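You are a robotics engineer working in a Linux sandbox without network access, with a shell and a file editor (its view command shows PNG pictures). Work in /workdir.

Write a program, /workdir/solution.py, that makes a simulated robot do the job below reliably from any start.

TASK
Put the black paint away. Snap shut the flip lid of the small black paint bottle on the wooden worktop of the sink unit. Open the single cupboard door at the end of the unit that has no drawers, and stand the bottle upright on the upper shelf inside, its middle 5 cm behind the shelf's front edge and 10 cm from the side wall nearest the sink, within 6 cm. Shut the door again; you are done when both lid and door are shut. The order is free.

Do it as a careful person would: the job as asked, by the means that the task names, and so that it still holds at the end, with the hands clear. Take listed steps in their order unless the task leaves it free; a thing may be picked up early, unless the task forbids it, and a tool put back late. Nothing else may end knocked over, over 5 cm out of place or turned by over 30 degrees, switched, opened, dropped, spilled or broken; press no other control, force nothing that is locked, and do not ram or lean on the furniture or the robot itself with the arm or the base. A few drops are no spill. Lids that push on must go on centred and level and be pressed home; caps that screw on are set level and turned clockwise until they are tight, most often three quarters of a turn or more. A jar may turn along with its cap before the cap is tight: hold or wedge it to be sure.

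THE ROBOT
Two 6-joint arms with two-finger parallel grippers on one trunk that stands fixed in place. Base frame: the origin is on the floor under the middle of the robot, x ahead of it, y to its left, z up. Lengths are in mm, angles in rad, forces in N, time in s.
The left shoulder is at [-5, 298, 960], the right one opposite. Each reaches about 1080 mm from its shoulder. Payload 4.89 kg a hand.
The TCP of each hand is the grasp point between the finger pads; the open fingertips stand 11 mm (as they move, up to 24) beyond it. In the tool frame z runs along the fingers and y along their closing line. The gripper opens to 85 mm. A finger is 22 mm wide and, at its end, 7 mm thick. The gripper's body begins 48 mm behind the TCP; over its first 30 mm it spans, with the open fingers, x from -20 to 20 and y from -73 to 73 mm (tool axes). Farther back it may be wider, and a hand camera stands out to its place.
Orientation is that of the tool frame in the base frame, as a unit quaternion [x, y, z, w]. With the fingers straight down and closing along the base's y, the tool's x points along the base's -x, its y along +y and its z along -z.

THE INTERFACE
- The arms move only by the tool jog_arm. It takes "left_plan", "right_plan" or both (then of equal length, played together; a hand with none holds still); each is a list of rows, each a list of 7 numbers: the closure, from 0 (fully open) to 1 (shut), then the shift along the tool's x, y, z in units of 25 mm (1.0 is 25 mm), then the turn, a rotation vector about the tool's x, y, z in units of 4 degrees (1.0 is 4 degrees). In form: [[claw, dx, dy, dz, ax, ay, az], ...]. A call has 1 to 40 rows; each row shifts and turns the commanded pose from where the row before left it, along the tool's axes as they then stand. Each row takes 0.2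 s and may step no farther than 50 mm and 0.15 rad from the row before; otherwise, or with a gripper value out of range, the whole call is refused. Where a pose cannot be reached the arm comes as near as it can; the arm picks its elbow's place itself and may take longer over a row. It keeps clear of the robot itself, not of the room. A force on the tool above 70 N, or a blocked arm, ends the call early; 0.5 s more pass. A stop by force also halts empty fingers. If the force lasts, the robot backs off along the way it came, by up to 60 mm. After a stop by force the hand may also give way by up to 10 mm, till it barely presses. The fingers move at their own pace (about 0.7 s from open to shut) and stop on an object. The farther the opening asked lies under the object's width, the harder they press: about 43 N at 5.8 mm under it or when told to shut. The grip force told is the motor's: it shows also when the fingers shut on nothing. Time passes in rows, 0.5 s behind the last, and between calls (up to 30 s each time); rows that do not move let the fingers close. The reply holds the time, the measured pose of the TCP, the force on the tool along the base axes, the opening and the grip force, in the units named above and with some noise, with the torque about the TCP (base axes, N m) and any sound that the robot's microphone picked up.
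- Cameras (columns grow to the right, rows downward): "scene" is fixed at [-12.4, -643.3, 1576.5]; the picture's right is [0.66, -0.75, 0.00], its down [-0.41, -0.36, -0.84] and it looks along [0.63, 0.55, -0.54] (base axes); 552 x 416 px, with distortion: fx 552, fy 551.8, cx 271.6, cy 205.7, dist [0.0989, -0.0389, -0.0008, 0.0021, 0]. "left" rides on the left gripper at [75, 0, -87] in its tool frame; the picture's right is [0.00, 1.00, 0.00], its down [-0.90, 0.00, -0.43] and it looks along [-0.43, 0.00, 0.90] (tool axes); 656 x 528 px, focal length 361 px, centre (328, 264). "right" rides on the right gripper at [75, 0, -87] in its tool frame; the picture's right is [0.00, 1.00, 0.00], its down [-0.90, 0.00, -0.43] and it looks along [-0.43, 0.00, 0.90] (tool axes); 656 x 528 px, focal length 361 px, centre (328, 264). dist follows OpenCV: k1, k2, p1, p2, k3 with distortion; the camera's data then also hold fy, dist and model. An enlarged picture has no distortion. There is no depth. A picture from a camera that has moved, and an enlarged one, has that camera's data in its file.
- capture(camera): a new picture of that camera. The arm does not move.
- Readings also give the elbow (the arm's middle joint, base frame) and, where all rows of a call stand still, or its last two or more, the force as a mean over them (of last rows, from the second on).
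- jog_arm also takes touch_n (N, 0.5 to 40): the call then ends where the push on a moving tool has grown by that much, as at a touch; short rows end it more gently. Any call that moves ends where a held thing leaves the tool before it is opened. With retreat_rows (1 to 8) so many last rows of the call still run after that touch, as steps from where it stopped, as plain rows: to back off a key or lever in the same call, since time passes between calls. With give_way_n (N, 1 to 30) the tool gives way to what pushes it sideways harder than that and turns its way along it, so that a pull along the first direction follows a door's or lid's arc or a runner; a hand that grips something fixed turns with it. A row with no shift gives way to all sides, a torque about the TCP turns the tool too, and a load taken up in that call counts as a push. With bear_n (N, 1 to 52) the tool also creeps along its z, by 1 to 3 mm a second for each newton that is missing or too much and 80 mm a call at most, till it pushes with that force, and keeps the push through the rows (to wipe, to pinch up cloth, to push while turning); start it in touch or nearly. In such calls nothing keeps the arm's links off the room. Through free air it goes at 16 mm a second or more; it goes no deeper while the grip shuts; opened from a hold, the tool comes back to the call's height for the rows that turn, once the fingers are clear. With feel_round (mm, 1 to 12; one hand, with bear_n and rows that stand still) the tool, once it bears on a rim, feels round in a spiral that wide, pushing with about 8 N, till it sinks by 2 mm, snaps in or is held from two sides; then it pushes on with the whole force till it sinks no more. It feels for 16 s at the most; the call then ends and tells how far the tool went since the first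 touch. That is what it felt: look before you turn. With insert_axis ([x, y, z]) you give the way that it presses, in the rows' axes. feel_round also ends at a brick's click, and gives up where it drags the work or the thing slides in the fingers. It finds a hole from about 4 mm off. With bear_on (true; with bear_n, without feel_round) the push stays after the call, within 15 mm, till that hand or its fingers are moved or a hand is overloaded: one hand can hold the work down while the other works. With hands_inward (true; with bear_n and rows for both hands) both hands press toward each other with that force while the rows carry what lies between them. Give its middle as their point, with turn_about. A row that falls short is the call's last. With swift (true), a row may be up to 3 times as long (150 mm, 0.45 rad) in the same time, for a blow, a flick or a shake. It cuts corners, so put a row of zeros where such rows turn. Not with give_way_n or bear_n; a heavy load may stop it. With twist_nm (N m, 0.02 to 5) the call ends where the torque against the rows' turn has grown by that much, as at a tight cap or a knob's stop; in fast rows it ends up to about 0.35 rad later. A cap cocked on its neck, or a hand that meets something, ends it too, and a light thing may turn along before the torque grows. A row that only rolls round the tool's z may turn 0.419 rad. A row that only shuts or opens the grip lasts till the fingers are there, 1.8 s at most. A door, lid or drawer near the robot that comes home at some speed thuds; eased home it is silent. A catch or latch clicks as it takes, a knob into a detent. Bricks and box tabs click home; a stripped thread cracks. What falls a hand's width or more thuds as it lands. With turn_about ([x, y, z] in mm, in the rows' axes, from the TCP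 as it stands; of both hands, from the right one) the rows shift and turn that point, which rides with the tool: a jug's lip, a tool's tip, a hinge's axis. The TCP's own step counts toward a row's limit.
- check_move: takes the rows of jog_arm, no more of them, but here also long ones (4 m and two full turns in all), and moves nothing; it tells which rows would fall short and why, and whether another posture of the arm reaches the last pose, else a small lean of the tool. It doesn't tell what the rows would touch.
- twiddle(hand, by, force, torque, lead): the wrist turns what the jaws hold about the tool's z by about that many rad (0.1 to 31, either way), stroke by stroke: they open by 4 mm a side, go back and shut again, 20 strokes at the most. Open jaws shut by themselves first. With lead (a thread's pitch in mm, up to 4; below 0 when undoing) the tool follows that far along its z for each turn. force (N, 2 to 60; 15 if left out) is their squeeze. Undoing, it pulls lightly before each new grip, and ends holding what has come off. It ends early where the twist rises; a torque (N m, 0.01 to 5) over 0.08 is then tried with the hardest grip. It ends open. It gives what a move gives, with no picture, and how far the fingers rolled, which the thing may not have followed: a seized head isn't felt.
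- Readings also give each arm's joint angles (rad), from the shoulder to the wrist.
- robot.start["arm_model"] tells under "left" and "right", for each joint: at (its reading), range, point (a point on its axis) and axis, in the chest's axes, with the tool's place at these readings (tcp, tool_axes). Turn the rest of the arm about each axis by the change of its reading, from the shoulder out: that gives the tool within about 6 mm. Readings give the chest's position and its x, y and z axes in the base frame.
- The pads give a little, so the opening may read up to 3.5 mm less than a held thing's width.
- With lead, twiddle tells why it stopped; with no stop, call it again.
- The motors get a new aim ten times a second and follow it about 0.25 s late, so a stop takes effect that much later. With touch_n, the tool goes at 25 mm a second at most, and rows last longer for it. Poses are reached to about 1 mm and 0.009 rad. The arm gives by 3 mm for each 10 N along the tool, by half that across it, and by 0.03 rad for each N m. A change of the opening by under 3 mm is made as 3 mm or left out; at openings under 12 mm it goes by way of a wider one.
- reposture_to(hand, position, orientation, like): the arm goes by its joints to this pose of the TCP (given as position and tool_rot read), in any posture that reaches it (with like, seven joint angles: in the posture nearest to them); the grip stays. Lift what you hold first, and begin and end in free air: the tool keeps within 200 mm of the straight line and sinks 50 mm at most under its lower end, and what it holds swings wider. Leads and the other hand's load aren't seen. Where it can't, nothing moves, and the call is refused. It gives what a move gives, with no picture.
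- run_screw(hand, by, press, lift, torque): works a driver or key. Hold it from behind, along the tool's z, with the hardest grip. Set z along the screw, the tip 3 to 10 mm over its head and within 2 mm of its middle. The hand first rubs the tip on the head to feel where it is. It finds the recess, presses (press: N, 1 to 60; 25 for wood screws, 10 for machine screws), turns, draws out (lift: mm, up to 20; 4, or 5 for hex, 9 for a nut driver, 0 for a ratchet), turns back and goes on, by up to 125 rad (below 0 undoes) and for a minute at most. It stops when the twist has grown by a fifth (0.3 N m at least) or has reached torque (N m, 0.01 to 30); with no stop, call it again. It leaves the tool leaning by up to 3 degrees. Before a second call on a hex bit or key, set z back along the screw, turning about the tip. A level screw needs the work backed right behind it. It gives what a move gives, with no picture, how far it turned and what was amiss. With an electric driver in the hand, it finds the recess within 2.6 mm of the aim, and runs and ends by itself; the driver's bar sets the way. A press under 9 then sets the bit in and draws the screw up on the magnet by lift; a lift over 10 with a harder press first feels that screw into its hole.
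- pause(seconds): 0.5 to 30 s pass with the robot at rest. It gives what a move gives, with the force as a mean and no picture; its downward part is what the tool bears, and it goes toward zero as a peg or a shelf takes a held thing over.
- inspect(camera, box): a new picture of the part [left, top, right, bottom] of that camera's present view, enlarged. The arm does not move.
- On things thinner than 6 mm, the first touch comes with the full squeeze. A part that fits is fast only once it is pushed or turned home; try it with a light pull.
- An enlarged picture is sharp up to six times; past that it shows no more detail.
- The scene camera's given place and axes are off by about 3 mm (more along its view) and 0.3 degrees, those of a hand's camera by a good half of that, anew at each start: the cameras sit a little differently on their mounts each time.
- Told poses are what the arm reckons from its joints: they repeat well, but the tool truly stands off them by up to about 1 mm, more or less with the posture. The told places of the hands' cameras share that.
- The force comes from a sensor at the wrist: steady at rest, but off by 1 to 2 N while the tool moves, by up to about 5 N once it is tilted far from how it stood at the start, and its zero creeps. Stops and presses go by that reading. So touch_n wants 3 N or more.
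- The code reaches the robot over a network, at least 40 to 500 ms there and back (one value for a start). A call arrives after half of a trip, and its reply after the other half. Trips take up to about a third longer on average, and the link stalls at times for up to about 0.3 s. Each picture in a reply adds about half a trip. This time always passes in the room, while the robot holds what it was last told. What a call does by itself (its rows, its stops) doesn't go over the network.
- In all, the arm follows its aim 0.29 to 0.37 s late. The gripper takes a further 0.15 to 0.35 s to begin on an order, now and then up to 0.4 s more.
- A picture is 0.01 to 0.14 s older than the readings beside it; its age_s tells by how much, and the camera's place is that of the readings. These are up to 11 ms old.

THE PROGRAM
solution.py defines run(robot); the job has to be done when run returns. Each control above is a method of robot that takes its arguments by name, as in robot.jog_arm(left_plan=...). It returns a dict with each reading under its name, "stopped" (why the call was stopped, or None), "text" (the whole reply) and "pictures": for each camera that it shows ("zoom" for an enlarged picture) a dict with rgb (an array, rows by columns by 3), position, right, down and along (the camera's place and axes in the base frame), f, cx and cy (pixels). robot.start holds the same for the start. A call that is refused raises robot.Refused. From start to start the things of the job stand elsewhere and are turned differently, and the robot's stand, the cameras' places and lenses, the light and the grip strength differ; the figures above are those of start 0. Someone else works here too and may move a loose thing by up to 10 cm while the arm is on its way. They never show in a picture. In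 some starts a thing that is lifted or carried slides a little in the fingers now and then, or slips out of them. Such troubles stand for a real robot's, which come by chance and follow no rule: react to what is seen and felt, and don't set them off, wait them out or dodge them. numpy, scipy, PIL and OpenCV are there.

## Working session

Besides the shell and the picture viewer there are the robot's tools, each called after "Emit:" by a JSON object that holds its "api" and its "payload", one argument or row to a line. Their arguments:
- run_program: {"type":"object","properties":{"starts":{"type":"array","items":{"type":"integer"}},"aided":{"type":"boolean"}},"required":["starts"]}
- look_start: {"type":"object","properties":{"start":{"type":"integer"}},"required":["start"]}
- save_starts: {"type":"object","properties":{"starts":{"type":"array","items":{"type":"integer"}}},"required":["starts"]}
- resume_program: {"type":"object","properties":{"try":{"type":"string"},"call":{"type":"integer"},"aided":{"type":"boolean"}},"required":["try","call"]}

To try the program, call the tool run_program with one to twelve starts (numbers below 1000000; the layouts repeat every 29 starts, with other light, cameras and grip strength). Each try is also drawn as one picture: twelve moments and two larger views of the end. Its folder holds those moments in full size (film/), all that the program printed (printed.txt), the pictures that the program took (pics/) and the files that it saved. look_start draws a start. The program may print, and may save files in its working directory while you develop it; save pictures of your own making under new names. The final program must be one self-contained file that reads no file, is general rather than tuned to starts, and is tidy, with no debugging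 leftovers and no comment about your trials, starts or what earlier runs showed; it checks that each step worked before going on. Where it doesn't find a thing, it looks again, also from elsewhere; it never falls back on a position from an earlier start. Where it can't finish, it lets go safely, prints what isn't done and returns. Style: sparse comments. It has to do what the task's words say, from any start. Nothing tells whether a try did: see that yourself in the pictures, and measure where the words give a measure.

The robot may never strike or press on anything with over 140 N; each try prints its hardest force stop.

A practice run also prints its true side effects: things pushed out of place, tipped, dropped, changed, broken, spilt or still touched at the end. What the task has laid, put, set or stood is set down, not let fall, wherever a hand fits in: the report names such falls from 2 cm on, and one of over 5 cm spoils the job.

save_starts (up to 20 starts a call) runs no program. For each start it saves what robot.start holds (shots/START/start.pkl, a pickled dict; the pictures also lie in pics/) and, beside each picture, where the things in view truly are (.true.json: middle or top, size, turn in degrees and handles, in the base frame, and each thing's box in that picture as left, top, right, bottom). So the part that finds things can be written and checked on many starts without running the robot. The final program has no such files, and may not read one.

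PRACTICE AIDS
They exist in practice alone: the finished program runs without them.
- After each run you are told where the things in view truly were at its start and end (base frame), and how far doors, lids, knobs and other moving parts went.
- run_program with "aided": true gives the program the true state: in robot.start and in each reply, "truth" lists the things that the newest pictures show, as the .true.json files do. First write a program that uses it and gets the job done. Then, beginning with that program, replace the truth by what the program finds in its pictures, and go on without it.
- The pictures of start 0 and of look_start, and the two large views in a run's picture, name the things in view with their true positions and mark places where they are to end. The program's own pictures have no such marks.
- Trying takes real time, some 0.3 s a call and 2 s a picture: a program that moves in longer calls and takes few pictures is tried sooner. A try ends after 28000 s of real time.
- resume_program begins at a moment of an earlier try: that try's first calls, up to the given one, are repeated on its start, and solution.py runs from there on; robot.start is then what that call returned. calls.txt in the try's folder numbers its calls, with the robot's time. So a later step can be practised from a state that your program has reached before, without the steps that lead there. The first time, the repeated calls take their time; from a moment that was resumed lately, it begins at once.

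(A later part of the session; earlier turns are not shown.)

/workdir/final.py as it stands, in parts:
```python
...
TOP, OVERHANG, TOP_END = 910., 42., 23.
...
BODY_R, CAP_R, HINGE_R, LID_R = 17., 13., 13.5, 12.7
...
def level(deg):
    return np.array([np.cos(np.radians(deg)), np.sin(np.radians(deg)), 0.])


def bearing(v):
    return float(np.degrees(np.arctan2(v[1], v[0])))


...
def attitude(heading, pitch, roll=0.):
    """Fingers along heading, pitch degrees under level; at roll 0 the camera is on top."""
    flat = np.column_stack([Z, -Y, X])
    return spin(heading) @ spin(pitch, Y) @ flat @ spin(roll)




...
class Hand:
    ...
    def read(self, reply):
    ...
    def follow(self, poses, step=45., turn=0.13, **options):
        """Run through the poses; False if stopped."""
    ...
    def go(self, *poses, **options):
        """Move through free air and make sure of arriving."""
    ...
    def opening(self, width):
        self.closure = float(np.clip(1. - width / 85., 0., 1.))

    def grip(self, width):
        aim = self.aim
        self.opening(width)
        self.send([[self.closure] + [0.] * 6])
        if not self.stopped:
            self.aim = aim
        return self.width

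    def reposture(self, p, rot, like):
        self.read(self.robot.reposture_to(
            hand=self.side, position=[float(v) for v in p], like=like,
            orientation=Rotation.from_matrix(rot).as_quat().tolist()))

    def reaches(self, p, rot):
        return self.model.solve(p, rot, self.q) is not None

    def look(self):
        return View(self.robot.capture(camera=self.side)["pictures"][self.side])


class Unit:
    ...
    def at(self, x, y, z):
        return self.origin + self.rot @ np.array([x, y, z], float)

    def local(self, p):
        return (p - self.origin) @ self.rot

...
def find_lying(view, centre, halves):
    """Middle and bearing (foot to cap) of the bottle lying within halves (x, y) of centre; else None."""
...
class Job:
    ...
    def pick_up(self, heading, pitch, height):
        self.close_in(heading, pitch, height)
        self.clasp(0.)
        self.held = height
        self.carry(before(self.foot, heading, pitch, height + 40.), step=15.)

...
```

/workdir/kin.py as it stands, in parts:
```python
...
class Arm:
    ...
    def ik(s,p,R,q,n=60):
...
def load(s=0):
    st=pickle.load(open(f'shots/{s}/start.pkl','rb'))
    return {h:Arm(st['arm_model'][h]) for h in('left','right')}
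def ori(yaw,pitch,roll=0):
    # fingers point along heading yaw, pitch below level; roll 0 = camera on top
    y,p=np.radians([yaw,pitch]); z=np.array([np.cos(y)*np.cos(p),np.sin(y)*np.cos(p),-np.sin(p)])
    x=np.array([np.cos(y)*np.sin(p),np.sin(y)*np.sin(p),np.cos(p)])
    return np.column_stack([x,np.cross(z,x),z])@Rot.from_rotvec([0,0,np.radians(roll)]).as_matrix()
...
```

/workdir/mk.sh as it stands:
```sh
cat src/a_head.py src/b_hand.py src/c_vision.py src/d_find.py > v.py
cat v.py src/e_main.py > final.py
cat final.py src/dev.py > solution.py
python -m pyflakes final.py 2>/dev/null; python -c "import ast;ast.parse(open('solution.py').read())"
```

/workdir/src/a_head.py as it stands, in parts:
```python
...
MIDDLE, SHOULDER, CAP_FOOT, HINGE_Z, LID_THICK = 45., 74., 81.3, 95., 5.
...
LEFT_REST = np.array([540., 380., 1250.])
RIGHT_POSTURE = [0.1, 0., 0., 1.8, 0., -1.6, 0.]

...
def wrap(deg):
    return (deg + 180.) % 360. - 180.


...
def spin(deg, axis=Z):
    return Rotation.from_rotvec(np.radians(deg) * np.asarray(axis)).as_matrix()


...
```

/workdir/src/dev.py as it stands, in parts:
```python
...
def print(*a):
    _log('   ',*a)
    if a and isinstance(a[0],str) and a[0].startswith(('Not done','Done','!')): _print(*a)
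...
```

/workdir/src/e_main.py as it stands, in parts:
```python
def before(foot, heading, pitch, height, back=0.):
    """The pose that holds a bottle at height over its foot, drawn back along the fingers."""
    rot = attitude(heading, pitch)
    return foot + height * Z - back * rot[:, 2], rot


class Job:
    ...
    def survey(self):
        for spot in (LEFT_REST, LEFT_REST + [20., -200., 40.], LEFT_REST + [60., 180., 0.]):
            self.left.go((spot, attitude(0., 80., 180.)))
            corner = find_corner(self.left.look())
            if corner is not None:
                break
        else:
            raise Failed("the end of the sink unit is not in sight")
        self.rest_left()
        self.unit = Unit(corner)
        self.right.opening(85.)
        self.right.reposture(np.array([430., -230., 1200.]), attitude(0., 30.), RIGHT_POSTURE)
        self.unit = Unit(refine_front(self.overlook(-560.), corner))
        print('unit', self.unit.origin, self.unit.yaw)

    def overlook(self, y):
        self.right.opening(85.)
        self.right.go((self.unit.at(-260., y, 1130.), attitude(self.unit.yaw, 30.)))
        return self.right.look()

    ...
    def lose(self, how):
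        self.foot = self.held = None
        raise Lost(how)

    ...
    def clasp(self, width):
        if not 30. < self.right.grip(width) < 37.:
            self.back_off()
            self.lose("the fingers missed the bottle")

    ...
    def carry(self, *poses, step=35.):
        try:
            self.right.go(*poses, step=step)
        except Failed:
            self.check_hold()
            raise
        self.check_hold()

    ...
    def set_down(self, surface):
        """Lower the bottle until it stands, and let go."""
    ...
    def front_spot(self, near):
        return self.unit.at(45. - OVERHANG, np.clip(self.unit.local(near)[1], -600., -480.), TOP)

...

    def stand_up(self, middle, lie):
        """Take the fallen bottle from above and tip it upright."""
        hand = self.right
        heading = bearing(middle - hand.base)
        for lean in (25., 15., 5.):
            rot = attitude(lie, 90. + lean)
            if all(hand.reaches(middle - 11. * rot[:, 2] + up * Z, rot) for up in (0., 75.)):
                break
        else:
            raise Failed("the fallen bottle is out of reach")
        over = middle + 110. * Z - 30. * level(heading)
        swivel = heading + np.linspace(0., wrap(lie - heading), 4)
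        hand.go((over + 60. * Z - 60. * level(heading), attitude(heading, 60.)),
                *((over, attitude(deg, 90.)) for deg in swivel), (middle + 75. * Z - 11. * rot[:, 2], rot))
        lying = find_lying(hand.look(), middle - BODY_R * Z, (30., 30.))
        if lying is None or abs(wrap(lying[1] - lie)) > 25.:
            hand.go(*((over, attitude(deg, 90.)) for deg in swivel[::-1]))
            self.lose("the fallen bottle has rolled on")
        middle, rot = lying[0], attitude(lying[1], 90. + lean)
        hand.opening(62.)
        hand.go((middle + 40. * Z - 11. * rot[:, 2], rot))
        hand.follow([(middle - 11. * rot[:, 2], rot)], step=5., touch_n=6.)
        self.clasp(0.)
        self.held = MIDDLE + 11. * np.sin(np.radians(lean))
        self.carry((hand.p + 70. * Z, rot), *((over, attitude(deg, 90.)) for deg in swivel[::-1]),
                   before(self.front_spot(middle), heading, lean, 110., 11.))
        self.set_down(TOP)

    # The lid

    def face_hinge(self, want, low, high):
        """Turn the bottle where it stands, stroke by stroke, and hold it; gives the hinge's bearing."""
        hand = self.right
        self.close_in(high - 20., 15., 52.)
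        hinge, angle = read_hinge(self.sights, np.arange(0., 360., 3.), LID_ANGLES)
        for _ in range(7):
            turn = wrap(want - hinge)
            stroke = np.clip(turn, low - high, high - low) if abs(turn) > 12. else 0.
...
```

Emit:
{"api": "run_program", "payload": {
  "starts": [0,2,3,5,11,12,15,16]
}}

```text
start 0: the program ran to its end; ended at 216 s after 105 calls; force stops 0; side effects: none; picture: runs/011_start0/film.png
truly, at the start (base frame, mm): black paint flip lid middle [698.0, -223.0, 1016.0], turned to 110.0 degrees (shut 0.0, open 165.0); wash-up unit cupboard door middle [727.0, 158.0, 510.0], turned to 0.0 degrees (shut 0.0, open 94.0); black paint bottle middle [720.0, -223.0, 956.0], turned 90.0 degrees; black paint bottle's cap middle [720.0, -223.0, 999.0], turned 90.0 degrees
truly, at the end (base frame, mm): wash-up unit cupboard door middle [727.0, 158.0, 510.0], turned to 0.0 degrees (shut 0.0, open 94.0)
truly, parts that move: black paint flip lid turns from 0 (shut) to 165 (open) degrees: 110 at the start, -0 to 110 on the way, -0 at the end; wash-up unit cupboard door turns from 0 (shut) to 94 (open) degrees: 0 at the start, 0 to 75.1 on the way, 0 at the end; left wash-up unit sink cupboard door turns from 0 (shut) to 94 (open) degrees: 0 at the start, 0 to 0 on the way, 0 at the end
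! stage move to 15 -530
! the bottle is no longer where it was
Done: lid shut, bottle on the shelf, door shut.

start 2: the program ran to its end; ended at 200 s after 119 calls; force stops 0; side effects: none; picture: runs/011_start2/film.png
truly, at the start (base frame, mm): black paint flip lid middle [782.0, -166.0, 1016.0], turned to 110.0 degrees (shut 0.0, open 165.0); wash-up unit cupboard door middle [777.0, 108.0, 510.0], turned to 0.0 degrees (shut 0.0, open 94.0); black paint bottle middle [798.0, -151.0, 956.0], turned 132.0 degrees; black paint bottle's cap middle [798.0, -151.0, 999.0], turned 132.0 degrees
truly, at the end (base frame, mm): wash-up unit cupboard door middle [777.0, 107.0, 510.0], turned to 0.0 degrees (shut 0.0, open 94.0)
truly, parts that move: black paint flip lid turns from 0 (shut) to 165 (open) degrees: 110 at the start, -0 to 110 on the way, -0 at the end; wash-up unit cupboard door turns from 0 (shut) to 94 (open) degrees: 0 at the start, 0 to 80.1 on the way, 0 at the end; left wash-up unit sink cupboard door turns from 0 (shut) to 94 (open) degrees: 0 at the start, 0 to 0 on the way, 0 at the end
! stage move to 114 -457
! the bottle is no longer where it was
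Done: lid shut, bottle on the shelf, door shut.

start 3: the program ran to its end; ended at 218 s after 119 calls; force stops 0; side effects: none; picture: runs/011_start3/film.png
truly, at the start (base frame, mm): black paint flip lid middle [748.0, -165.0, 1016.0], turned to 110.0 degrees (shut 0.0, open 165.0); wash-up unit cupboard door middle [777.0, 208.0, 510.0], turned to 0.0 degrees (shut 0.0, open 94.0); black paint bottle middle [770.0, -165.0, 956.0], turned 90.0 degrees; black paint bottle's cap middle [770.0, -165.0, 999.0], turned 90.0 degrees
truly, at the end (base frame, mm): wash-up unit cupboard door middle [777.0, 208.0, 510.0], turned to 0.0 degrees (shut 0.0, open 94.0)
truly, parts that move: black paint flip lid turns from 0 (shut) to 165 (open) degrees: 110 at the start, -0 to 110 on the way, -0 at the end; wash-up unit cupboard door turns from 0 (shut) to 94 (open) degrees: 0 at the start, 0 to 79.5 on the way, 0 at the end; left wash-up unit sink cupboard door turns from 0 (shut) to 94 (open) degrees: 0 at the start, 0 to 0 on the way, 0 at the end
! stage move to -6 -720
! the bottle is no longer where it was
Done: lid shut, bottle on the shelf, door shut.

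start 5: the program ran to its end; ended at 196 s after 119 calls; force stops 0; side effects: none; picture: runs/011_start5/film.png
truly, at the start (base frame, mm): black paint flip lid middle [719.0, -72.0, 1016.0], turned to 110.0 degrees (shut 0.0, open 165.0); wash-up unit cupboard door middle [727.0, 158.0, 510.0], turned to 0.0 degrees (shut 0.0, open 94.0); black paint bottle middle [737.0, -61.0, 956.0], turned 121.0 degrees; black paint bottle's cap middle [737.0, -61.0, 999.0], turned 121.0 degrees
truly, at the end (base frame, mm): wash-up unit cupboard door middle [727.0, 157.0, 510.0], turned to 0.0 degrees (shut 0.0, open 94.0)
truly, parts that move: black paint flip lid turns from 0 (shut) to 165 (open) degrees: 110 at the start, -0 to 110 on the way, -0 at the end; wash-up unit cupboard door turns from 0 (shut) to 94 (open) degrees: 0 at the start, 0 to 74.9 on the way, 0 at the end; left wash-up unit sink cupboard door turns from 0 (shut) to 94 (open) degrees: 0 at the start, 0 to 0 on the way, 0 at the end
! stage move to 117 -478
! the bottle is no longer where it was
Done: lid shut, bottle on the shelf, door shut.

start 11: the program ran to its end; ended at 173 s after 103 calls; force stops 0; side effects: none; picture: runs/011_start11/film.png
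truly, at the start (base frame, mm): black paint flip lid middle [866.0, -175.0, 1016.0], turned to 110.0 degrees (shut 0.0, open 165.0); wash-up unit cupboard door middle [877.0, 108.0, 510.0], turned to 0.0 degrees (shut 0.0, open 94.0); black paint bottle middle [886.0, -182.0, 956.0], turned 71.0 degrees
truly, at the end (base frame, mm): wash-up unit cupboard door middle [877.0, 108.0, 510.0], turned to 0.0 degrees (shut 0.0, open 94.0)
truly, parts that move: black paint flip lid turns from 0 (shut) to 165 (open) degrees: 110 at the start, -0 to 110 on the way, -0 at the end; wash-up unit cupboard door turns from 0 (shut) to 94 (open) degrees: 0 at the start, 0 to 80.3 on the way, 0 at the end; left wash-up unit sink cupboard door turns from 0 (shut) to 94 (open) degrees: 0 at the start, 0 to 0 on the way, 0 at the end
! stage move to 0 -441
! the bottle is no longer where it was
Done: lid shut, bottle on the shelf, door shut.

start 12: the program ran to its end; ended at 199 s after 115 calls; force stops 0; side effects: none; picture: runs/011_start12/film.png
truly, at the start (base frame, mm): black paint flip lid middle [726.0, -184.0, 1016.0], turned to 110.0 degrees (shut 0.0, open 165.0); wash-up unit cupboard door middle [727.0, 58.0, 510.0], turned to 0.0 degrees (shut 0.0, open 94.0); black paint bottle middle [748.0, -184.0, 956.0], turned 91.0 degrees; black paint bottle's cap middle [748.0, -184.0, 999.0], turned 91.0 degrees
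truly, at the end (base frame, mm): wash-up unit cupboard door middle [727.0, 58.0, 510.0], turned to -0.0 degrees (shut 0.0, open 94.0)
truly, parts that move: black paint flip lid turns from 0 (shut) to 165 (open) degrees: 110 at the start, -0 to 110 on the way, -0 at the end; wash-up unit cupboard door turns from 0 (shut) to 94 (open) degrees: 0 at the start, 0 to 75.6 on the way, -0 at the end; left wash-up unit sink cupboard door turns from 0 (shut) to 94 (open) degrees: 0 at the start, 0 to 0 on the way, 0 at the end
! stage move to 36 -394
! the bottle is no longer where it was
Done: lid shut, bottle on the shelf, door shut.

start 15: the program ran to its end; ended at 215 s after 122 calls; force stops 0; side effects: none; picture: runs/011_start15/film.png
truly, at the start (base frame, mm): black paint flip lid middle [818.0, -74.0, 1016.0], turned to 110.0 degrees (shut 0.0, open 165.0); wash-up unit cupboard door middle [777.0, 158.0, 510.0], turned to 0.0 degrees (shut 0.0, open 94.0); black paint bottle middle [799.0, -64.0, 956.0], turned -117.0 degrees; black paint bottle's cap middle [799.0, -64.0, 999.0], turned -117.0 degrees
truly, at the end (base frame, mm): wash-up unit cupboard door middle [777.0, 157.0, 510.0], turned to 0.0 degrees (shut 0.0, open 94.0)
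truly, parts that move: black paint flip lid turns from 0 (shut) to 165 (open) degrees: 110 at the start, -0 to 110 on the way, -0 at the end; wash-up unit cupboard door turns from 0 (shut) to 94 (open) degrees: 0 at the start, 0 to 80 on the way, 0 at the end; left wash-up unit sink cupboard door turns from 0 (shut) to 94 (open) degrees: 0 at the start, 0 to 0 on the way, 0 at the end
! stage move to 123 -425
! the bottle is no longer where it was
Done: lid shut, bottle on the shelf, door shut.

start 16: the program ran to its end; ended at 203 s after 112 calls; force stops 0; side effects: none; picture: runs/011_start16/film.png
truly, at the start (base frame, mm): black paint flip lid middle [717.0, -245.0, 1016.0], turned to 110.0 degrees (shut 0.0, open 165.0); wash-up unit cupboard door middle [727.0, 58.0, 510.0], turned to 0.0 degrees (shut 0.0, open 94.0); black paint bottle middle [702.0, -260.0, 956.0], turned -45.0 degrees; black paint bottle's cap middle [702.0, -260.0, 999.0], turned -45.0 degrees
truly, at the end (base frame, mm): wash-up unit cupboard door middle [727.0, 58.0, 510.0], turned to -0.0 degrees (shut 0.0, open 94.0)
truly, parts that move: black paint flip lid turns from 0 (shut) to 165 (open) degrees: 110 at the start, -0 to 110 on the way, -0 at the end; wash-up unit cupboard door turns from 0 (shut) to 94 (open) degrees: 0 at the start, 0 to 76.4 on the way, -0 at the end; left wash-up unit sink cupboard door turns from 0 (shut) to 94 (open) degrees: 0 at the start, 0 to 0 on the way, 0 at the end
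! stage move to 27 -478
! the bottle is no longer where it was
Done: lid shut, bottle on the shelf, door shut.
```

```bash
cd /workdir && cat > src/scenB.py <<'E'

_open=Job.open_door
def _s(self):
    _open(self)
    rng=np.random.default_rng(int(abs(self.right.robot.start['pictures']['scene']['position'][0])*1000)+SEED)
    hand=self.right; old=self.foot.copy()
    h=bearing(old-hand.base)
    self.pick_up(h,22.,45.)
    for _ in range(100):
        lie=h+rng.uniform(-170,170); m=self.unit.at(rng.uniform(10,35),rng.uniform(-560,-470),TOP+BODY_R)
        if hand.reaches(m+12*Z,attitude(lie,112)): break
    print('! stage lay at',self.unit.local(m).round(),round(lie))
    over=m+110*Z-30*level(h); sw=np.linspace(h,lie,4)
    hand.go((over,attitude(h,50)),*((over,attitude(d,90)) for d in sw),(m+60*Z,attitude(lie,112)),(m+12*Z,attitude(lie,112)))
    hand.grip(50); hand.go((m+80*Z,attitude(lie,112)),*((over+30*Z,attitude(d,90)) for d in sw[::-1]))
    self.foot=self.held=None
Job.open_door=_s
SEED=0
E
cat final.py src/dev.py src/scenB.py > solution.py
```

```text
(no output)
```

Emit:
{"api": "run_program", "payload": {
  "starts": [0,2,3,5,11,12]
}}

```text
start 0: the program ran to its end; ended at 121 s after 56 calls; force stops 0; side effects: black bottle tipped; black bottle is still touched; unit u1 door1 is still touched; picture: runs/012_start0/film.png
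truly, at the start (base frame, mm): black paint flip lid middle [698.0, -223.0, 1016.0], turned to 110.0 degrees (shut 0.0, open 165.0); wash-up unit cupboard door middle [727.0, 158.0, 510.0], turned to 0.0 degrees (shut 0.0, open 94.0); black paint bottle middle [720.0, -223.0, 956.0], turned 90.0 degrees; black paint bottle's cap middle [720.0, -223.0, 999.0], turned 90.0 degrees
truly, at the end (base frame, mm): black paint flip lid middle [752.0, -95.0, 1075.0], turned to -0.0 degrees (shut 0.0, open 165.0); wash-up unit cupboard door middle [478.0, 335.0, 510.0], turned to 75.1 degrees (shut 0.0, open 94.0); black paint bottle middle [720.0, -104.0, 1035.0], turned 55.0 degrees; wash-up unit cupboard top shelf top [1015.0, 159.0, 520.0], turned -90.0 degrees; black paint bottle's cap middle [746.0, -96.0, 1068.0], turned 55.0 degrees; used two-inch brush middle [897.0, -143.0, 915.0], turned 5.0 degrees; rag middle [889.0, 201.0, 913.0], its own corners [[1066.0, 44.0, 914.0], [1045.0, 367.0, 913.0], [723.0, 353.0, 914.0], [743.0, 30.0, 913.0]], 100% lying open; lid middle [837.0, 137.0, 692.0], turned -94.0 degrees
truly, parts that move: black paint flip lid turns from 0 (shut) to 165 (open) degrees: 110 at the start, -0 to 110 on the way, -0 at the end; wash-up unit cupboard door turns from 0 (shut) to 94 (open) degrees: 0 at the start, 0 to 75.1 on the way, 75.1 at the end; left wash-up unit sink cupboard door turns from 0 (shut) to 94 (open) degrees: 0 at the start, 0 to 0 on the way, 0 at the end
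! stage lay at [  29. -504.  927.] 177
Not done: shelving the bottle, shutting the door (the right hand does not get to [747. -96. 939.]).

start 2: the program ran to its end; ended at 99 s after 55 calls; force stops 0; side effects: black bottle tipped; black bottle is still touched; unit u1 door1 is still touched; picture: runs/012_start2/film.png
truly, at the start (base frame, mm): black paint flip lid middle [782.0, -166.0, 1016.0], turned to 110.0 degrees (shut 0.0, open 165.0); wash-up unit cupboard door middle [777.0, 108.0, 510.0], turned to 0.0 degrees (shut 0.0, open 94.0); black paint bottle middle [798.0, -151.0, 956.0], turned 132.0 degrees; black paint bottle's cap middle [798.0, -151.0, 999.0], turned 132.0 degrees
truly, at the end (base frame, mm): black paint flip lid middle [783.0, -185.0, 1076.0], turned to -0.0 degrees (shut 0.0, open 165.0); wash-up unit cupboard door middle [523.0, 306.0, 510.0], turned to 79.9 degrees (shut 0.0, open 94.0); black paint bottle middle [753.0, -196.0, 1035.0], turned 62.0 degrees; black paint bottle's cap middle [777.0, -187.0, 1069.0], turned 62.0 degrees; used two-inch brush middle [947.0, -93.0, 915.0], turned 5.0 degrees; rag middle [939.0, 151.0, 913.0], its own corners [[1116.0, -7.0, 914.0], [1095.0, 316.0, 913.0], [773.0, 302.0, 914.0], [793.0, -21.0, 913.0]], 100% lying open
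truly, parts that move: black paint flip lid turns from 0 (shut) to 165 (open) degrees: 110 at the start, -0 to 110 on the way, -0 at the end; wash-up unit cupboard door turns from 0 (shut) to 94 (open) degrees: 0 at the start, 0 to 80 on the way, 79.9 at the end; left wash-up unit sink cupboard door turns from 0 (shut) to 94 (open) degrees: 0 at the start, 0 to 0 on the way, 0 at the end
! stage lay at [  15. -543.  927.] 76
Not done: shelving the bottle, shutting the door (the right hand does not get to [ 783. -185.  939.]).

start 3: the program ran to its end; ended at 106 s after 52 calls; force stops 0; side effects: black bottle is still touched; unit u1 door1 is still touched; picture: runs/012_start3/film.png
truly, at the start (base frame, mm): black paint flip lid middle [748.0, -165.0, 1016.0], turned to 110.0 degrees (shut 0.0, open 165.0); wash-up unit cupboard door middle [777.0, 208.0, 510.0], turned to 0.0 degrees (shut 0.0, open 94.0); black paint bottle middle [770.0, -165.0, 956.0], turned 90.0 degrees; black paint bottle's cap middle [770.0, -165.0, 999.0], turned 90.0 degrees
truly, at the end (base frame, mm): black paint flip lid middle [787.0, -82.0, 1079.0], turned to -0.0 degrees (shut 0.0, open 165.0); wash-up unit cupboard door middle [523.0, 404.0, 510.0], turned to 79.6 degrees (shut 0.0, open 94.0); black paint bottle middle [758.0, -92.0, 1037.0], turned 51.0 degrees; black paint bottle's cap middle [781.0, -84.0, 1072.0], turned 51.0 degrees; used two-inch brush middle [947.0, -85.0, 915.0], turned 5.0 degrees; rag middle [939.0, 251.0, 913.0], its own corners [[1116.0, 93.0, 914.0], [1095.0, 416.0, 913.0], [773.0, 402.0, 914.0], [793.0, 79.0, 913.0]], 100% lying open
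truly, parts that move: black paint flip lid turns from 0 (shut) to 165 (open) degrees: 110 at the start, -0 to 110 on the way, -0 at the end; wash-up unit cupboard door turns from 0 (shut) to 94 (open) degrees: 0 at the start, 0 to 79.6 on the way, 79.6 at the end; left wash-up unit sink cupboard door turns from 0 (shut) to 94 (open) degrees: 0 at the start, 0 to 0 on the way, 0 at the end
! stage lay at [  17. -539.  927.] 18
Not done: shelving the bottle, shutting the door (the right hand does not get to [786. -83. 939.]).

start 5: the program ran to its end; ended at 100 s after 56 calls; force stops 0; side effects: black bottle tipped; black bottle is still touched; unit u1 door1 is still touched; picture: runs/012_start5/film.png
truly, at the start (base frame, mm): black paint flip lid middle [719.0, -72.0, 1016.0], turned to 110.0 degrees (shut 0.0, open 165.0); wash-up unit cupboard door middle [727.0, 158.0, 510.0], turned to 0.0 degrees (shut 0.0, open 94.0); black paint bottle middle [737.0, -61.0, 956.0], turned 121.0 degrees; black paint bottle's cap middle [737.0, -61.0, 999.0], turned 121.0 degrees
truly, at the end (base frame, mm): black paint flip lid middle [738.0, -136.0, 1072.0], turned to -0.0 degrees (shut 0.0, open 165.0); wash-up unit cupboard door middle [479.0, 334.0, 510.0], turned to 74.8 degrees (shut 0.0, open 94.0); black paint bottle middle [707.0, -151.0, 1034.0], turned 61.0 degrees; black paint bottle's cap middle [732.0, -138.0, 1066.0], turned 61.0 degrees; used two-inch brush middle [897.0, -152.0, 915.0], turned 5.0 degrees; rag middle [889.0, 201.0, 913.0], its own corners [[1066.0, 43.0, 914.0], [1045.0, 366.0, 913.0], [723.0, 352.0, 914.0], [743.0, 29.0, 913.0]], 100% lying open
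truly, parts that move: black paint flip lid turns from 0 (shut) to 165 (open) degrees: 110 at the start, -0 to 110 on the way, -0 at the end; wash-up unit cupboard door turns from 0 (shut) to 94 (open) degrees: 0 at the start, 0 to 74.8 on the way, 74.8 at the end; left wash-up unit sink cupboard door turns from 0 (shut) to 94 (open) degrees: 0 at the start, 0 to 0 on the way, 0 at the end
! stage lay at [  12. -545.  927.] 118
Not done: shelving the bottle, shutting the door (the right hand does not get to [ 730. -139.  939.]).

start 11: the program ran to its end; ended at 89 s after 53 calls; force stops 0; side effects: black bottle is still touched; unit u1 door1 is still touched; picture: runs/012_start11/film.png
truly, at the start (base frame, mm): black paint flip lid middle [866.0, -175.0, 1016.0], turned to 110.0 degrees (shut 0.0, open 165.0); wash-up unit cupboard door middle [877.0, 108.0, 510.0], turned to 0.0 degrees (shut 0.0, open 94.0); black paint bottle middle [886.0, -182.0, 956.0], turned 71.0 degrees
truly, at the end (base frame, mm): black paint flip lid middle [896.0, -168.0, 1081.0], turned to -0.0 degrees (shut 0.0, open 165.0); wash-up unit cupboard door middle [623.0, 307.0, 510.0], turned to 80.2 degrees (shut 0.0, open 94.0); black paint bottle middle [874.0, -175.0, 1035.0], turned 54.0 degrees; black paint bottle's cap middle [892.0, -169.0, 1073.0], turned 54.0 degrees; used two-inch brush middle [1047.0, -199.0, 915.0], turned 5.0 degrees; rag middle [1039.0, 151.0, 913.0], its own corners [[1216.0, -7.0, 914.0], [1195.0, 316.0, 913.0], [873.0, 302.0, 914.0], [893.0, -21.0, 913.0]], 100% lying open; lid middle [987.0, 87.0, 692.0], turned -94.0 degrees
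truly, parts that move: black paint flip lid turns from 0 (shut) to 165 (open) degrees: 110 at the start, -0 to 110 on the way, -0 at the end; wash-up unit cupboard door turns from 0 (shut) to 94 (open) degrees: 0 at the start, 0 to 80.3 on the way, 80.2 at the end; left wash-up unit sink cupboard door turns from 0 (shut) to 94 (open) degrees: 0 at the start, 0 to 0 on the way, 0 at the end
! stage lay at [  31. -527.  927.] -21
Not done: shelving the bottle, shutting the door (the right hand does not get to [ 901. -166.  939.]).

start 12: the program ran to its end; ended at 96 s after 56 calls; force stops 0; side effects: black bottle tipped; black bottle is still touched; unit u1 door1 is still touched; picture: runs/012_start12/film.png
truly, at the start (base frame, mm): black paint flip lid middle [726.0, -184.0, 1016.0], turned to 110.0 degrees (shut 0.0, open 165.0); wash-up unit cupboard door middle [727.0, 58.0, 510.0], turned to 0.0 degrees (shut 0.0, open 94.0); black paint bottle middle [748.0, -184.0, 956.0], turned 91.0 degrees; black paint bottle's cap middle [748.0, -184.0, 999.0], turned 91.0 degrees
truly, at the end (base frame, mm): black paint flip lid middle [738.0, -244.0, 1075.0], turned to -0.0 degrees (shut 0.0, open 165.0); wash-up unit cupboard door middle [477.0, 240.0, 510.0], turned to 76.2 degrees (shut 0.0, open 94.0); black paint bottle middle [704.0, -255.0, 1038.0], turned 49.0 degrees; black paint bottle's cap middle [732.0, -245.0, 1068.0], turned 49.0 degrees; used two-inch brush middle [897.0, -137.0, 915.0], turned 5.0 degrees; rag middle [889.0, 101.0, 913.0], its own corners [[1066.0, -57.0, 914.0], [1045.0, 266.0, 913.0], [723.0, 252.0, 914.0], [743.0, -71.0, 913.0]], 100% lying open
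truly, parts that move: black paint flip lid turns from 0 (shut) to 165 (open) degrees: 110 at the start, -0 to 110 on the way, -0 at the end; wash-up unit cupboard door turns from 0 (shut) to 94 (open) degrees: 0 at the start, 0 to 76.2 on the way, 76.2 at the end; left wash-up unit sink cupboard door turns from 0 (shut) to 94 (open) degrees: 0 at the start, 0 to 0 on the way, 0 at the end
! stage lay at [  14. -556.  927.] 162
Not done: shelving the bottle, shutting the door (the right hand does not get to [ 731. -246.  939.]).
```

```bash
cd /workdir && tail -5 runs/012_start3/log.txt | cut -c1-330; python - <<'E'
import pickle
L=pickle.load(open('/workdir/runs/012_start3/log.pkl','rb')); print(L[-1]['last']['right_joint angles'])
from kin import *
np.set_printoptions(precision=2,suppress=True,linewidth=170)
a=load()['right']; q=np.array(L[-1]['last']['right_joint angles'])[[0,1,3,4,5,6]]
for pit in (22,40,50,60,70,90,112):
    q,ok=a.ik(np.array([757,-92,1037.]),ori(18,pit),q,200); print(pit,q,ok)
E
tail -3 runs/012_start3/calls.txt | cut -c1-400
```

```text
#50 grip clasp r 101.5 [768.4, -165.8, 955.0] F [1.1, -1.9, -1.6] w 32.4 31.7 
#51 carry pick_up r 103.0 [767.6, -166.8, 994.5] F [2.4, -2.0, -2.2] w 32.4 31.8 
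    ! stage lay at [  17. -539.  927.] 18
#52 _s work r 105.7 [756.8, -92.8, 1037.0] F [0.4, -1.0, -1.8] w 32.4 31.7 right hand out of reach, approached as far as the arm can: row 6 (row 6: jo 
    Not done: shelving the bottle, shutting the door (the right hand does not get to [786. -83. 939.]).
[0.059, 0.353, 0.0, 1.728, 0.108, -1.307, -0.112]
22 [ 0.24  0.48  1.4  -0.08 -1.51 -0.03] True
40 [ 0.25  0.62  1.05 -0.6  -1.52 -0.04] True
50 [ 0.25  0.74  0.8  -0.91 -1.53 -0.05] True
60 [ 0.26  0.93  0.43 -1.15 -1.54 -0.05] False
70 [ 0.26  1.27  0.03 -1.15 -1.55 -0.06] False
90 [ 0.26  1.56  0.03 -1.15 -1.56 -0.06] False
112 [ 0.26  1.76  0.03 -1.15 -1.58 -0.05] False
50 101.5 s jog_arm
51 103.0 s jog_arm
52 105.7 s jog_arm
```

```bash
cd /workdir && python - <<'E'
s=open('src/e_main.py').read()
i=s.index('    def stand_up'); j=s.index('    # The lid')
s=s[:i]+'''    def stand_up(self, middle, lie):
        """Take the fallen bottle from above, lay it along the front strip, grip it aslant and tip it up."""
        hand = self.right
        ahead = bearing(middle - hand.base)

        def over(point, swivel, up, tilt=0.):
            rot = attitude(ahead + swivel + 180., 90. + tilt)
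            return point - 11. * rot[:, 2] + up * Z, rot

        def swivelled(lie):
            return float(np.clip(wrap(lie - ahead), -170., 170.))

        self.change_posture(overhead=True)
        swivel = swivelled(lie)
        hand.go(*(over(middle - 40. * level(ahead), deg, 130.) for deg in np.linspace(0., swivel, 3)),
                over(middle, swivel, 70.))
        lying = find_lying(hand.look(), middle - BODY_R * Z, (42., 42.))
        if lying is None or abs(wrap(lying[1] - lie)) > 40.:
            self.lose("the fallen bottle has rolled on")
        middle, swivel = lying[0], np.clip(swivel + wrap(lying[1] - ahead - swivel), -170., 170.)
        hand.opening(62.)
        hand.go(over(middle, swivel, 40.))
        hand.follow([over(middle, swivel, 0.)], step=5., touch_n=6.)
        self.clasp(0.)
        spot, along = self.front_spot(middle) + BODY_R * Z, swivelled(self.unit.yaw + np.copysign(90., swivel))
        self.carry(over(middle, swivel, 30.), over(spot, along, 30.))
        hand.follow([over(spot, along, -3.)], step=3., touch_n=5.)
        hand.grip(42.)
        hand.go(over(spot, along, 3.), over(spot, along, 2., -45.))
        self.clasp(0.)
        self.held = MIDDLE + 10.
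        self.carry(over(spot, along, 65., -45.), over(spot, along, 65., 45.))
        self.set_down(TOP)
        self.foot = spot - BODY_R * Z
        self.change_posture(overhead=False)

'''+s[j:]
s=s.replace('''        self.right.opening(85.)
        self.right.reposture(np.array([430., -230., 1200.]), attitude(0., 30.), RIGHT_POSTURE)
''','')
s=s.replace('''    def overlook(self, y):
        self.right.opening(85.)
''','''    def change_posture(self, overhead):
        """The right wrist reaches down in one posture and ahead in the other."""
        hand = self.right
        hand.opening(85.)
        if overhead == (hand.q[4] > 0.):
            return
        if hand.p[2] < RIGHT_TURN[2]:
            hand.go((np.r_[hand.p[:2], max(hand.p[2], TOP + 170.)], hand.rot), (RIGHT_TURN, hand.rot))
        if overhead:
            hand.reposture(RIGHT_TURN + 60. * Z, attitude(0., 90., 180.), OVERHEAD_POSTURE)
        else:
            hand.reposture(RIGHT_TURN, attitude(0., 30.), AHEAD_POSTURE)

    def overlook(self, y):
        self.change_posture(overhead=False)
''')
open('src/e_main.py','w').write(s)
s=open('src/a_head.py').read()
s=s.replace("RIGHT_POSTURE = [0.1, 0., 0., 1.8, 0., -1.6, 0.]","RIGHT_TURN = np.array([430., -230., 1200.])\nAHEAD_POSTURE = [0.1, 0., 0., 1.8, 0., -1.6, 0.]\nOVERHEAD_POSTURE = [0.1, -0.2, 0., 1.4, 1.2, 1.6, 0.]")
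open('src/a_head.py','w').write(s)
E
sh mk.sh
cat > src/scenB.py <<'E'

_open=Job.open_door
def _s(self):
    _open(self)
    rng=np.random.default_rng(int(abs(self.right.robot.start['pictures']['scene']['position'][0])*1000)+SEED)
    hand=self.right; old=self.foot.copy()
    h=bearing(old-hand.base)
    self.pick_up(h,22.,45.)
    d=rng.uniform(-180,180); back=abs(d)>100
    m=self.unit.at(85 if back else 15,-440 if back else rng.uniform(-530,-470),TOP)
    print('! stage topple at',self.unit.local(m).round(),round(d))
    pitch=22 if back else 15
    R=spin(32,np.cross(Z,level(d)))@attitude(h,22)
    hand.go(before(m,h,22.,100.),(m+(85 if back else 58)*Z,R))
    hand.grip(85); hand.go((hand.p+90*Z-40*level(h),R))
    self.foot=self.held=None
Job.open_door=_s
SEED=0
E
cat final.py src/dev.py src/scenB.py > solution.py
```

```text
(no output)
```

Emit:
{"api": "run_program", "payload": {
  "starts": [0,2,3,5,12]
}}

```text
start 0: the program ran to its end; ended at 213 s after 99 calls; force stops 0; side effects: none; picture: runs/013_start0/film.png
truly, at the start (base frame, mm): black paint flip lid middle [698.0, -223.0, 1016.0], turned to 110.0 degrees (shut 0.0, open 165.0); wash-up unit cupboard door middle [727.0, 158.0, 510.0], turned to 0.0 degrees (shut 0.0, open 94.0); black paint bottle middle [720.0, -223.0, 956.0], turned 90.0 degrees; black paint bottle's cap middle [720.0, -223.0, 999.0], turned 90.0 degrees
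truly, at the end (base frame, mm): wash-up unit cupboard door middle [727.0, 158.0, 510.0], turned to 0.0 degrees (shut 0.0, open 94.0)
truly, parts that move: black paint flip lid turns from 0 (shut) to 165 (open) degrees: 110 at the start, -0 to 110 on the way, -0 at the end; wash-up unit cupboard door turns from 0 (shut) to 94 (open) degrees: 0 at the start, 0 to 75.2 on the way, 0 at the end; left wash-up unit sink cupboard door turns from 0 (shut) to 94 (open) degrees: 0 at the start, 0 to 0 on the way, 0 at the end
! stage topple at [  15. -507.  910.] -60
Done: lid shut, bottle on the shelf, door shut.

start 2: the program ran to its end; ended at 142 s after 75 calls; force stops 0; side effects: unit u1 door1 is still touched; picture: runs/013_start2/film.png
truly, at the start (base frame, mm): black paint flip lid middle [782.0, -166.0, 1016.0], turned to 110.0 degrees (shut 0.0, open 165.0); wash-up unit cupboard door middle [777.0, 108.0, 510.0], turned to 0.0 degrees (shut 0.0, open 94.0); black paint bottle middle [798.0, -151.0, 956.0], turned 132.0 degrees; black paint bottle's cap middle [798.0, -151.0, 999.0], turned 132.0 degrees
truly, at the end (base frame, mm): black paint flip lid middle [770.0, -165.0, 1008.0], turned to -0.0 degrees (shut 0.0, open 165.0); wash-up unit cupboard door middle [523.0, 306.0, 510.0], turned to 80.1 degrees (shut 0.0, open 94.0); black paint bottle middle [770.0, -165.0, 956.0], turned -4.0 degrees; black paint bottle's cap middle [770.0, -165.0, 999.0], turned -4.0 degrees; used two-inch brush middle [947.0, -93.0, 915.0], turned 5.0 degrees; rag middle [939.0, 151.0, 913.0], its own corners [[1116.0, -7.0, 914.0], [1095.0, 316.0, 913.0], [773.0, 302.0, 914.0], [793.0, -21.0, 913.0]], 100% lying open; lid middle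 [887.0, 87.0, 692.0], turned -94.0 degrees
truly, parts that move: black paint flip lid turns from 0 (shut) to 165 (open) degrees: 110 at the start, -0 to 110 on the way, -0 at the end; wash-up unit cupboard door turns from 0 (shut) to 94 (open) degrees: 0 at the start, 0 to 80.1 on the way, 80.1 at the end; left wash-up unit sink cupboard door turns from 0 (shut) to 94 (open) degrees: 0 at the start, 0 to 0 on the way, 0 at the end
! stage topple at [  15. -505.  910.] -48
Not done: shelving the bottle, shutting the door (the right hand does not get to [ 771.  -78. 1042.]).

start 3: the program ran to its end; ended at 128 s after 62 calls; force stops 0; side effects: black bottle tipped; unit u1 door1 is still touched; picture: runs/013_start3/film.png
truly, at the start (base frame, mm): black paint flip lid middle [748.0, -165.0, 1016.0], turned to 110.0 degrees (shut 0.0, open 165.0); wash-up unit cupboard door middle [777.0, 208.0, 510.0], turned to 0.0 degrees (shut 0.0, open 94.0); black paint bottle middle [770.0, -165.0, 956.0], turned 90.0 degrees; black paint bottle's cap middle [770.0, -165.0, 999.0], turned 90.0 degrees
truly, at the end (base frame, mm): black paint flip lid middle [786.0, -16.0, 926.0], turned to 0.0 degrees (shut 0.0, open 165.0); wash-up unit cupboard door middle [523.0, 403.0, 510.0], turned to 79.4 degrees (shut 0.0, open 94.0); black paint bottle middle [833.0, 5.0, 927.0], turned 115.0 degrees; black paint bottle's cap middle [794.0, -12.0, 926.0], turned 115.0 degrees; used two-inch brush middle [947.0, -85.0, 915.0], turned 5.0 degrees; rag middle [939.0, 251.0, 913.0], its own corners [[1116.0, 93.0, 914.0], [1095.0, 416.0, 913.0], [773.0, 402.0, 914.0], [793.0, 79.0, 913.0]], 100% lying open; lid middle [887.0, 187.0, 692.0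], turned -94.0 degrees; sponge middle [1210.0, -20.0, 926.0]
truly, parts that move: black paint flip lid turns from 0 (shut) to 165 (open) degrees: 110 at the start, -0 to 110 on the way, 0 at the end; wash-up unit cupboard door turns from 0 (shut) to 94 (open) degrees: 0 at the start, 0 to 79.4 on the way, 79.4 at the end; left wash-up unit sink cupboard door turns from 0 (shut) to 94 (open) degrees: 0 at the start, 0 to 0 on the way, 0 at the end; plant sprayer trigger turns from 0 (shut) to 20 (open) degrees: -0 at the start, -0 to -0 on the way, -0 at the end
! stage topple at [  85. -440.  910.] -155
Not done: shelving the bottle, shutting the door (the right hand does not get to [ 835.    8. 1008.]).

start 5: the program ran to its end; ended at 208 s after 101 calls; force stops 0; side effects: black bottle tipped; unit u1 door1 is still touched; picture: runs/013_start5/film.png
truly, at the start (base frame, mm): black paint flip lid middle [719.0, -72.0, 1016.0], turned to 110.0 degrees (shut 0.0, open 165.0); wash-up unit cupboard door middle [727.0, 158.0, 510.0], turned to 0.0 degrees (shut 0.0, open 94.0); black paint bottle middle [737.0, -61.0, 956.0], turned 121.0 degrees; black paint bottle's cap middle [737.0, -61.0, 999.0], turned 121.0 degrees
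truly, at the end (base frame, mm): black paint flip lid middle [821.0, -58.0, 925.0], turned to -0.0 degrees (shut 0.0, open 165.0); wash-up unit cupboard door middle [478.0, 334.0, 510.0], turned to 74.9 degrees (shut 0.0, open 94.0); black paint bottle middle [769.0, -59.0, 927.0], turned 91.0 degrees; black paint bottle's cap middle [812.0, -58.0, 926.0], turned 91.0 degrees; used two-inch brush middle [897.0, -152.0, 915.0], turned 5.0 degrees; rag middle [889.0, 201.0, 913.0], its own corners [[1066.0, 43.0, 914.0], [1045.0, 366.0, 913.0], [723.0, 352.0, 914.0], [743.0, 29.0, 913.0]], 100% lying open; lid middle [837.0, 137.0, 692.0], turned -94.0 degrees; sponge middle [1160.0, -70.0, 926.0]
truly, parts that move: black paint flip lid turns from 0 (shut) to 165 (open) degrees: 110 at the start, -0 to 110 on the way, -0 at the end; wash-up unit cupboard door turns from 0 (shut) to 94 (open) degrees: 0 at the start, 0 to 74.9 on the way, 74.9 at the end; left wash-up unit sink cupboard door turns from 0 (shut) to 94 (open) degrees: 0 at the start, 0 to 0 on the way, 0 at the end
! stage topple at [  15. -474.  910.] -9
! the fallen bottle has rolled on
! the fallen bottle has rolled on
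! the fallen bottle has rolled on
! the fallen bottle has rolled on
! the fallen bottle has rolled on
Not done: shelving the bottle, shutting the door (the bottle keeps getting away).

start 12: the program ran to its end; ended at 194 s after 118 calls; force stops 0; side effects: none; picture: runs/013_start12/film.png
truly, at the start (base frame, mm): black paint flip lid middle [726.0, -184.0, 1016.0], turned to 110.0 degrees (shut 0.0, open 165.0); wash-up unit cupboard door middle [727.0, 58.0, 510.0], turned to 0.0 degrees (shut 0.0, open 94.0); black paint bottle middle [748.0, -184.0, 956.0], turned 91.0 degrees; black paint bottle's cap middle [748.0, -184.0, 999.0], turned 91.0 degrees
truly, at the end (base frame, mm): wash-up unit cupboard door middle [727.0, 58.0, 510.0], turned to 0.0 degrees (shut 0.0, open 94.0)
truly, parts that move: black paint flip lid turns from 0 (shut) to 165 (open) degrees: 110 at the start, -0 to 110 on the way, -0 at the end; wash-up unit cupboard door turns from 0 (shut) to 94 (open) degrees: 0 at the start, 0 to 75.9 on the way, 0 at the end; left wash-up unit sink cupboard door turns from 0 (shut) to 94 (open) degrees: 0 at the start, 0 to 0 on the way, 0 at the end
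! stage topple at [  85. -440.  910.] 139
Done: lid shut, bottle on the shelf, door shut.
```

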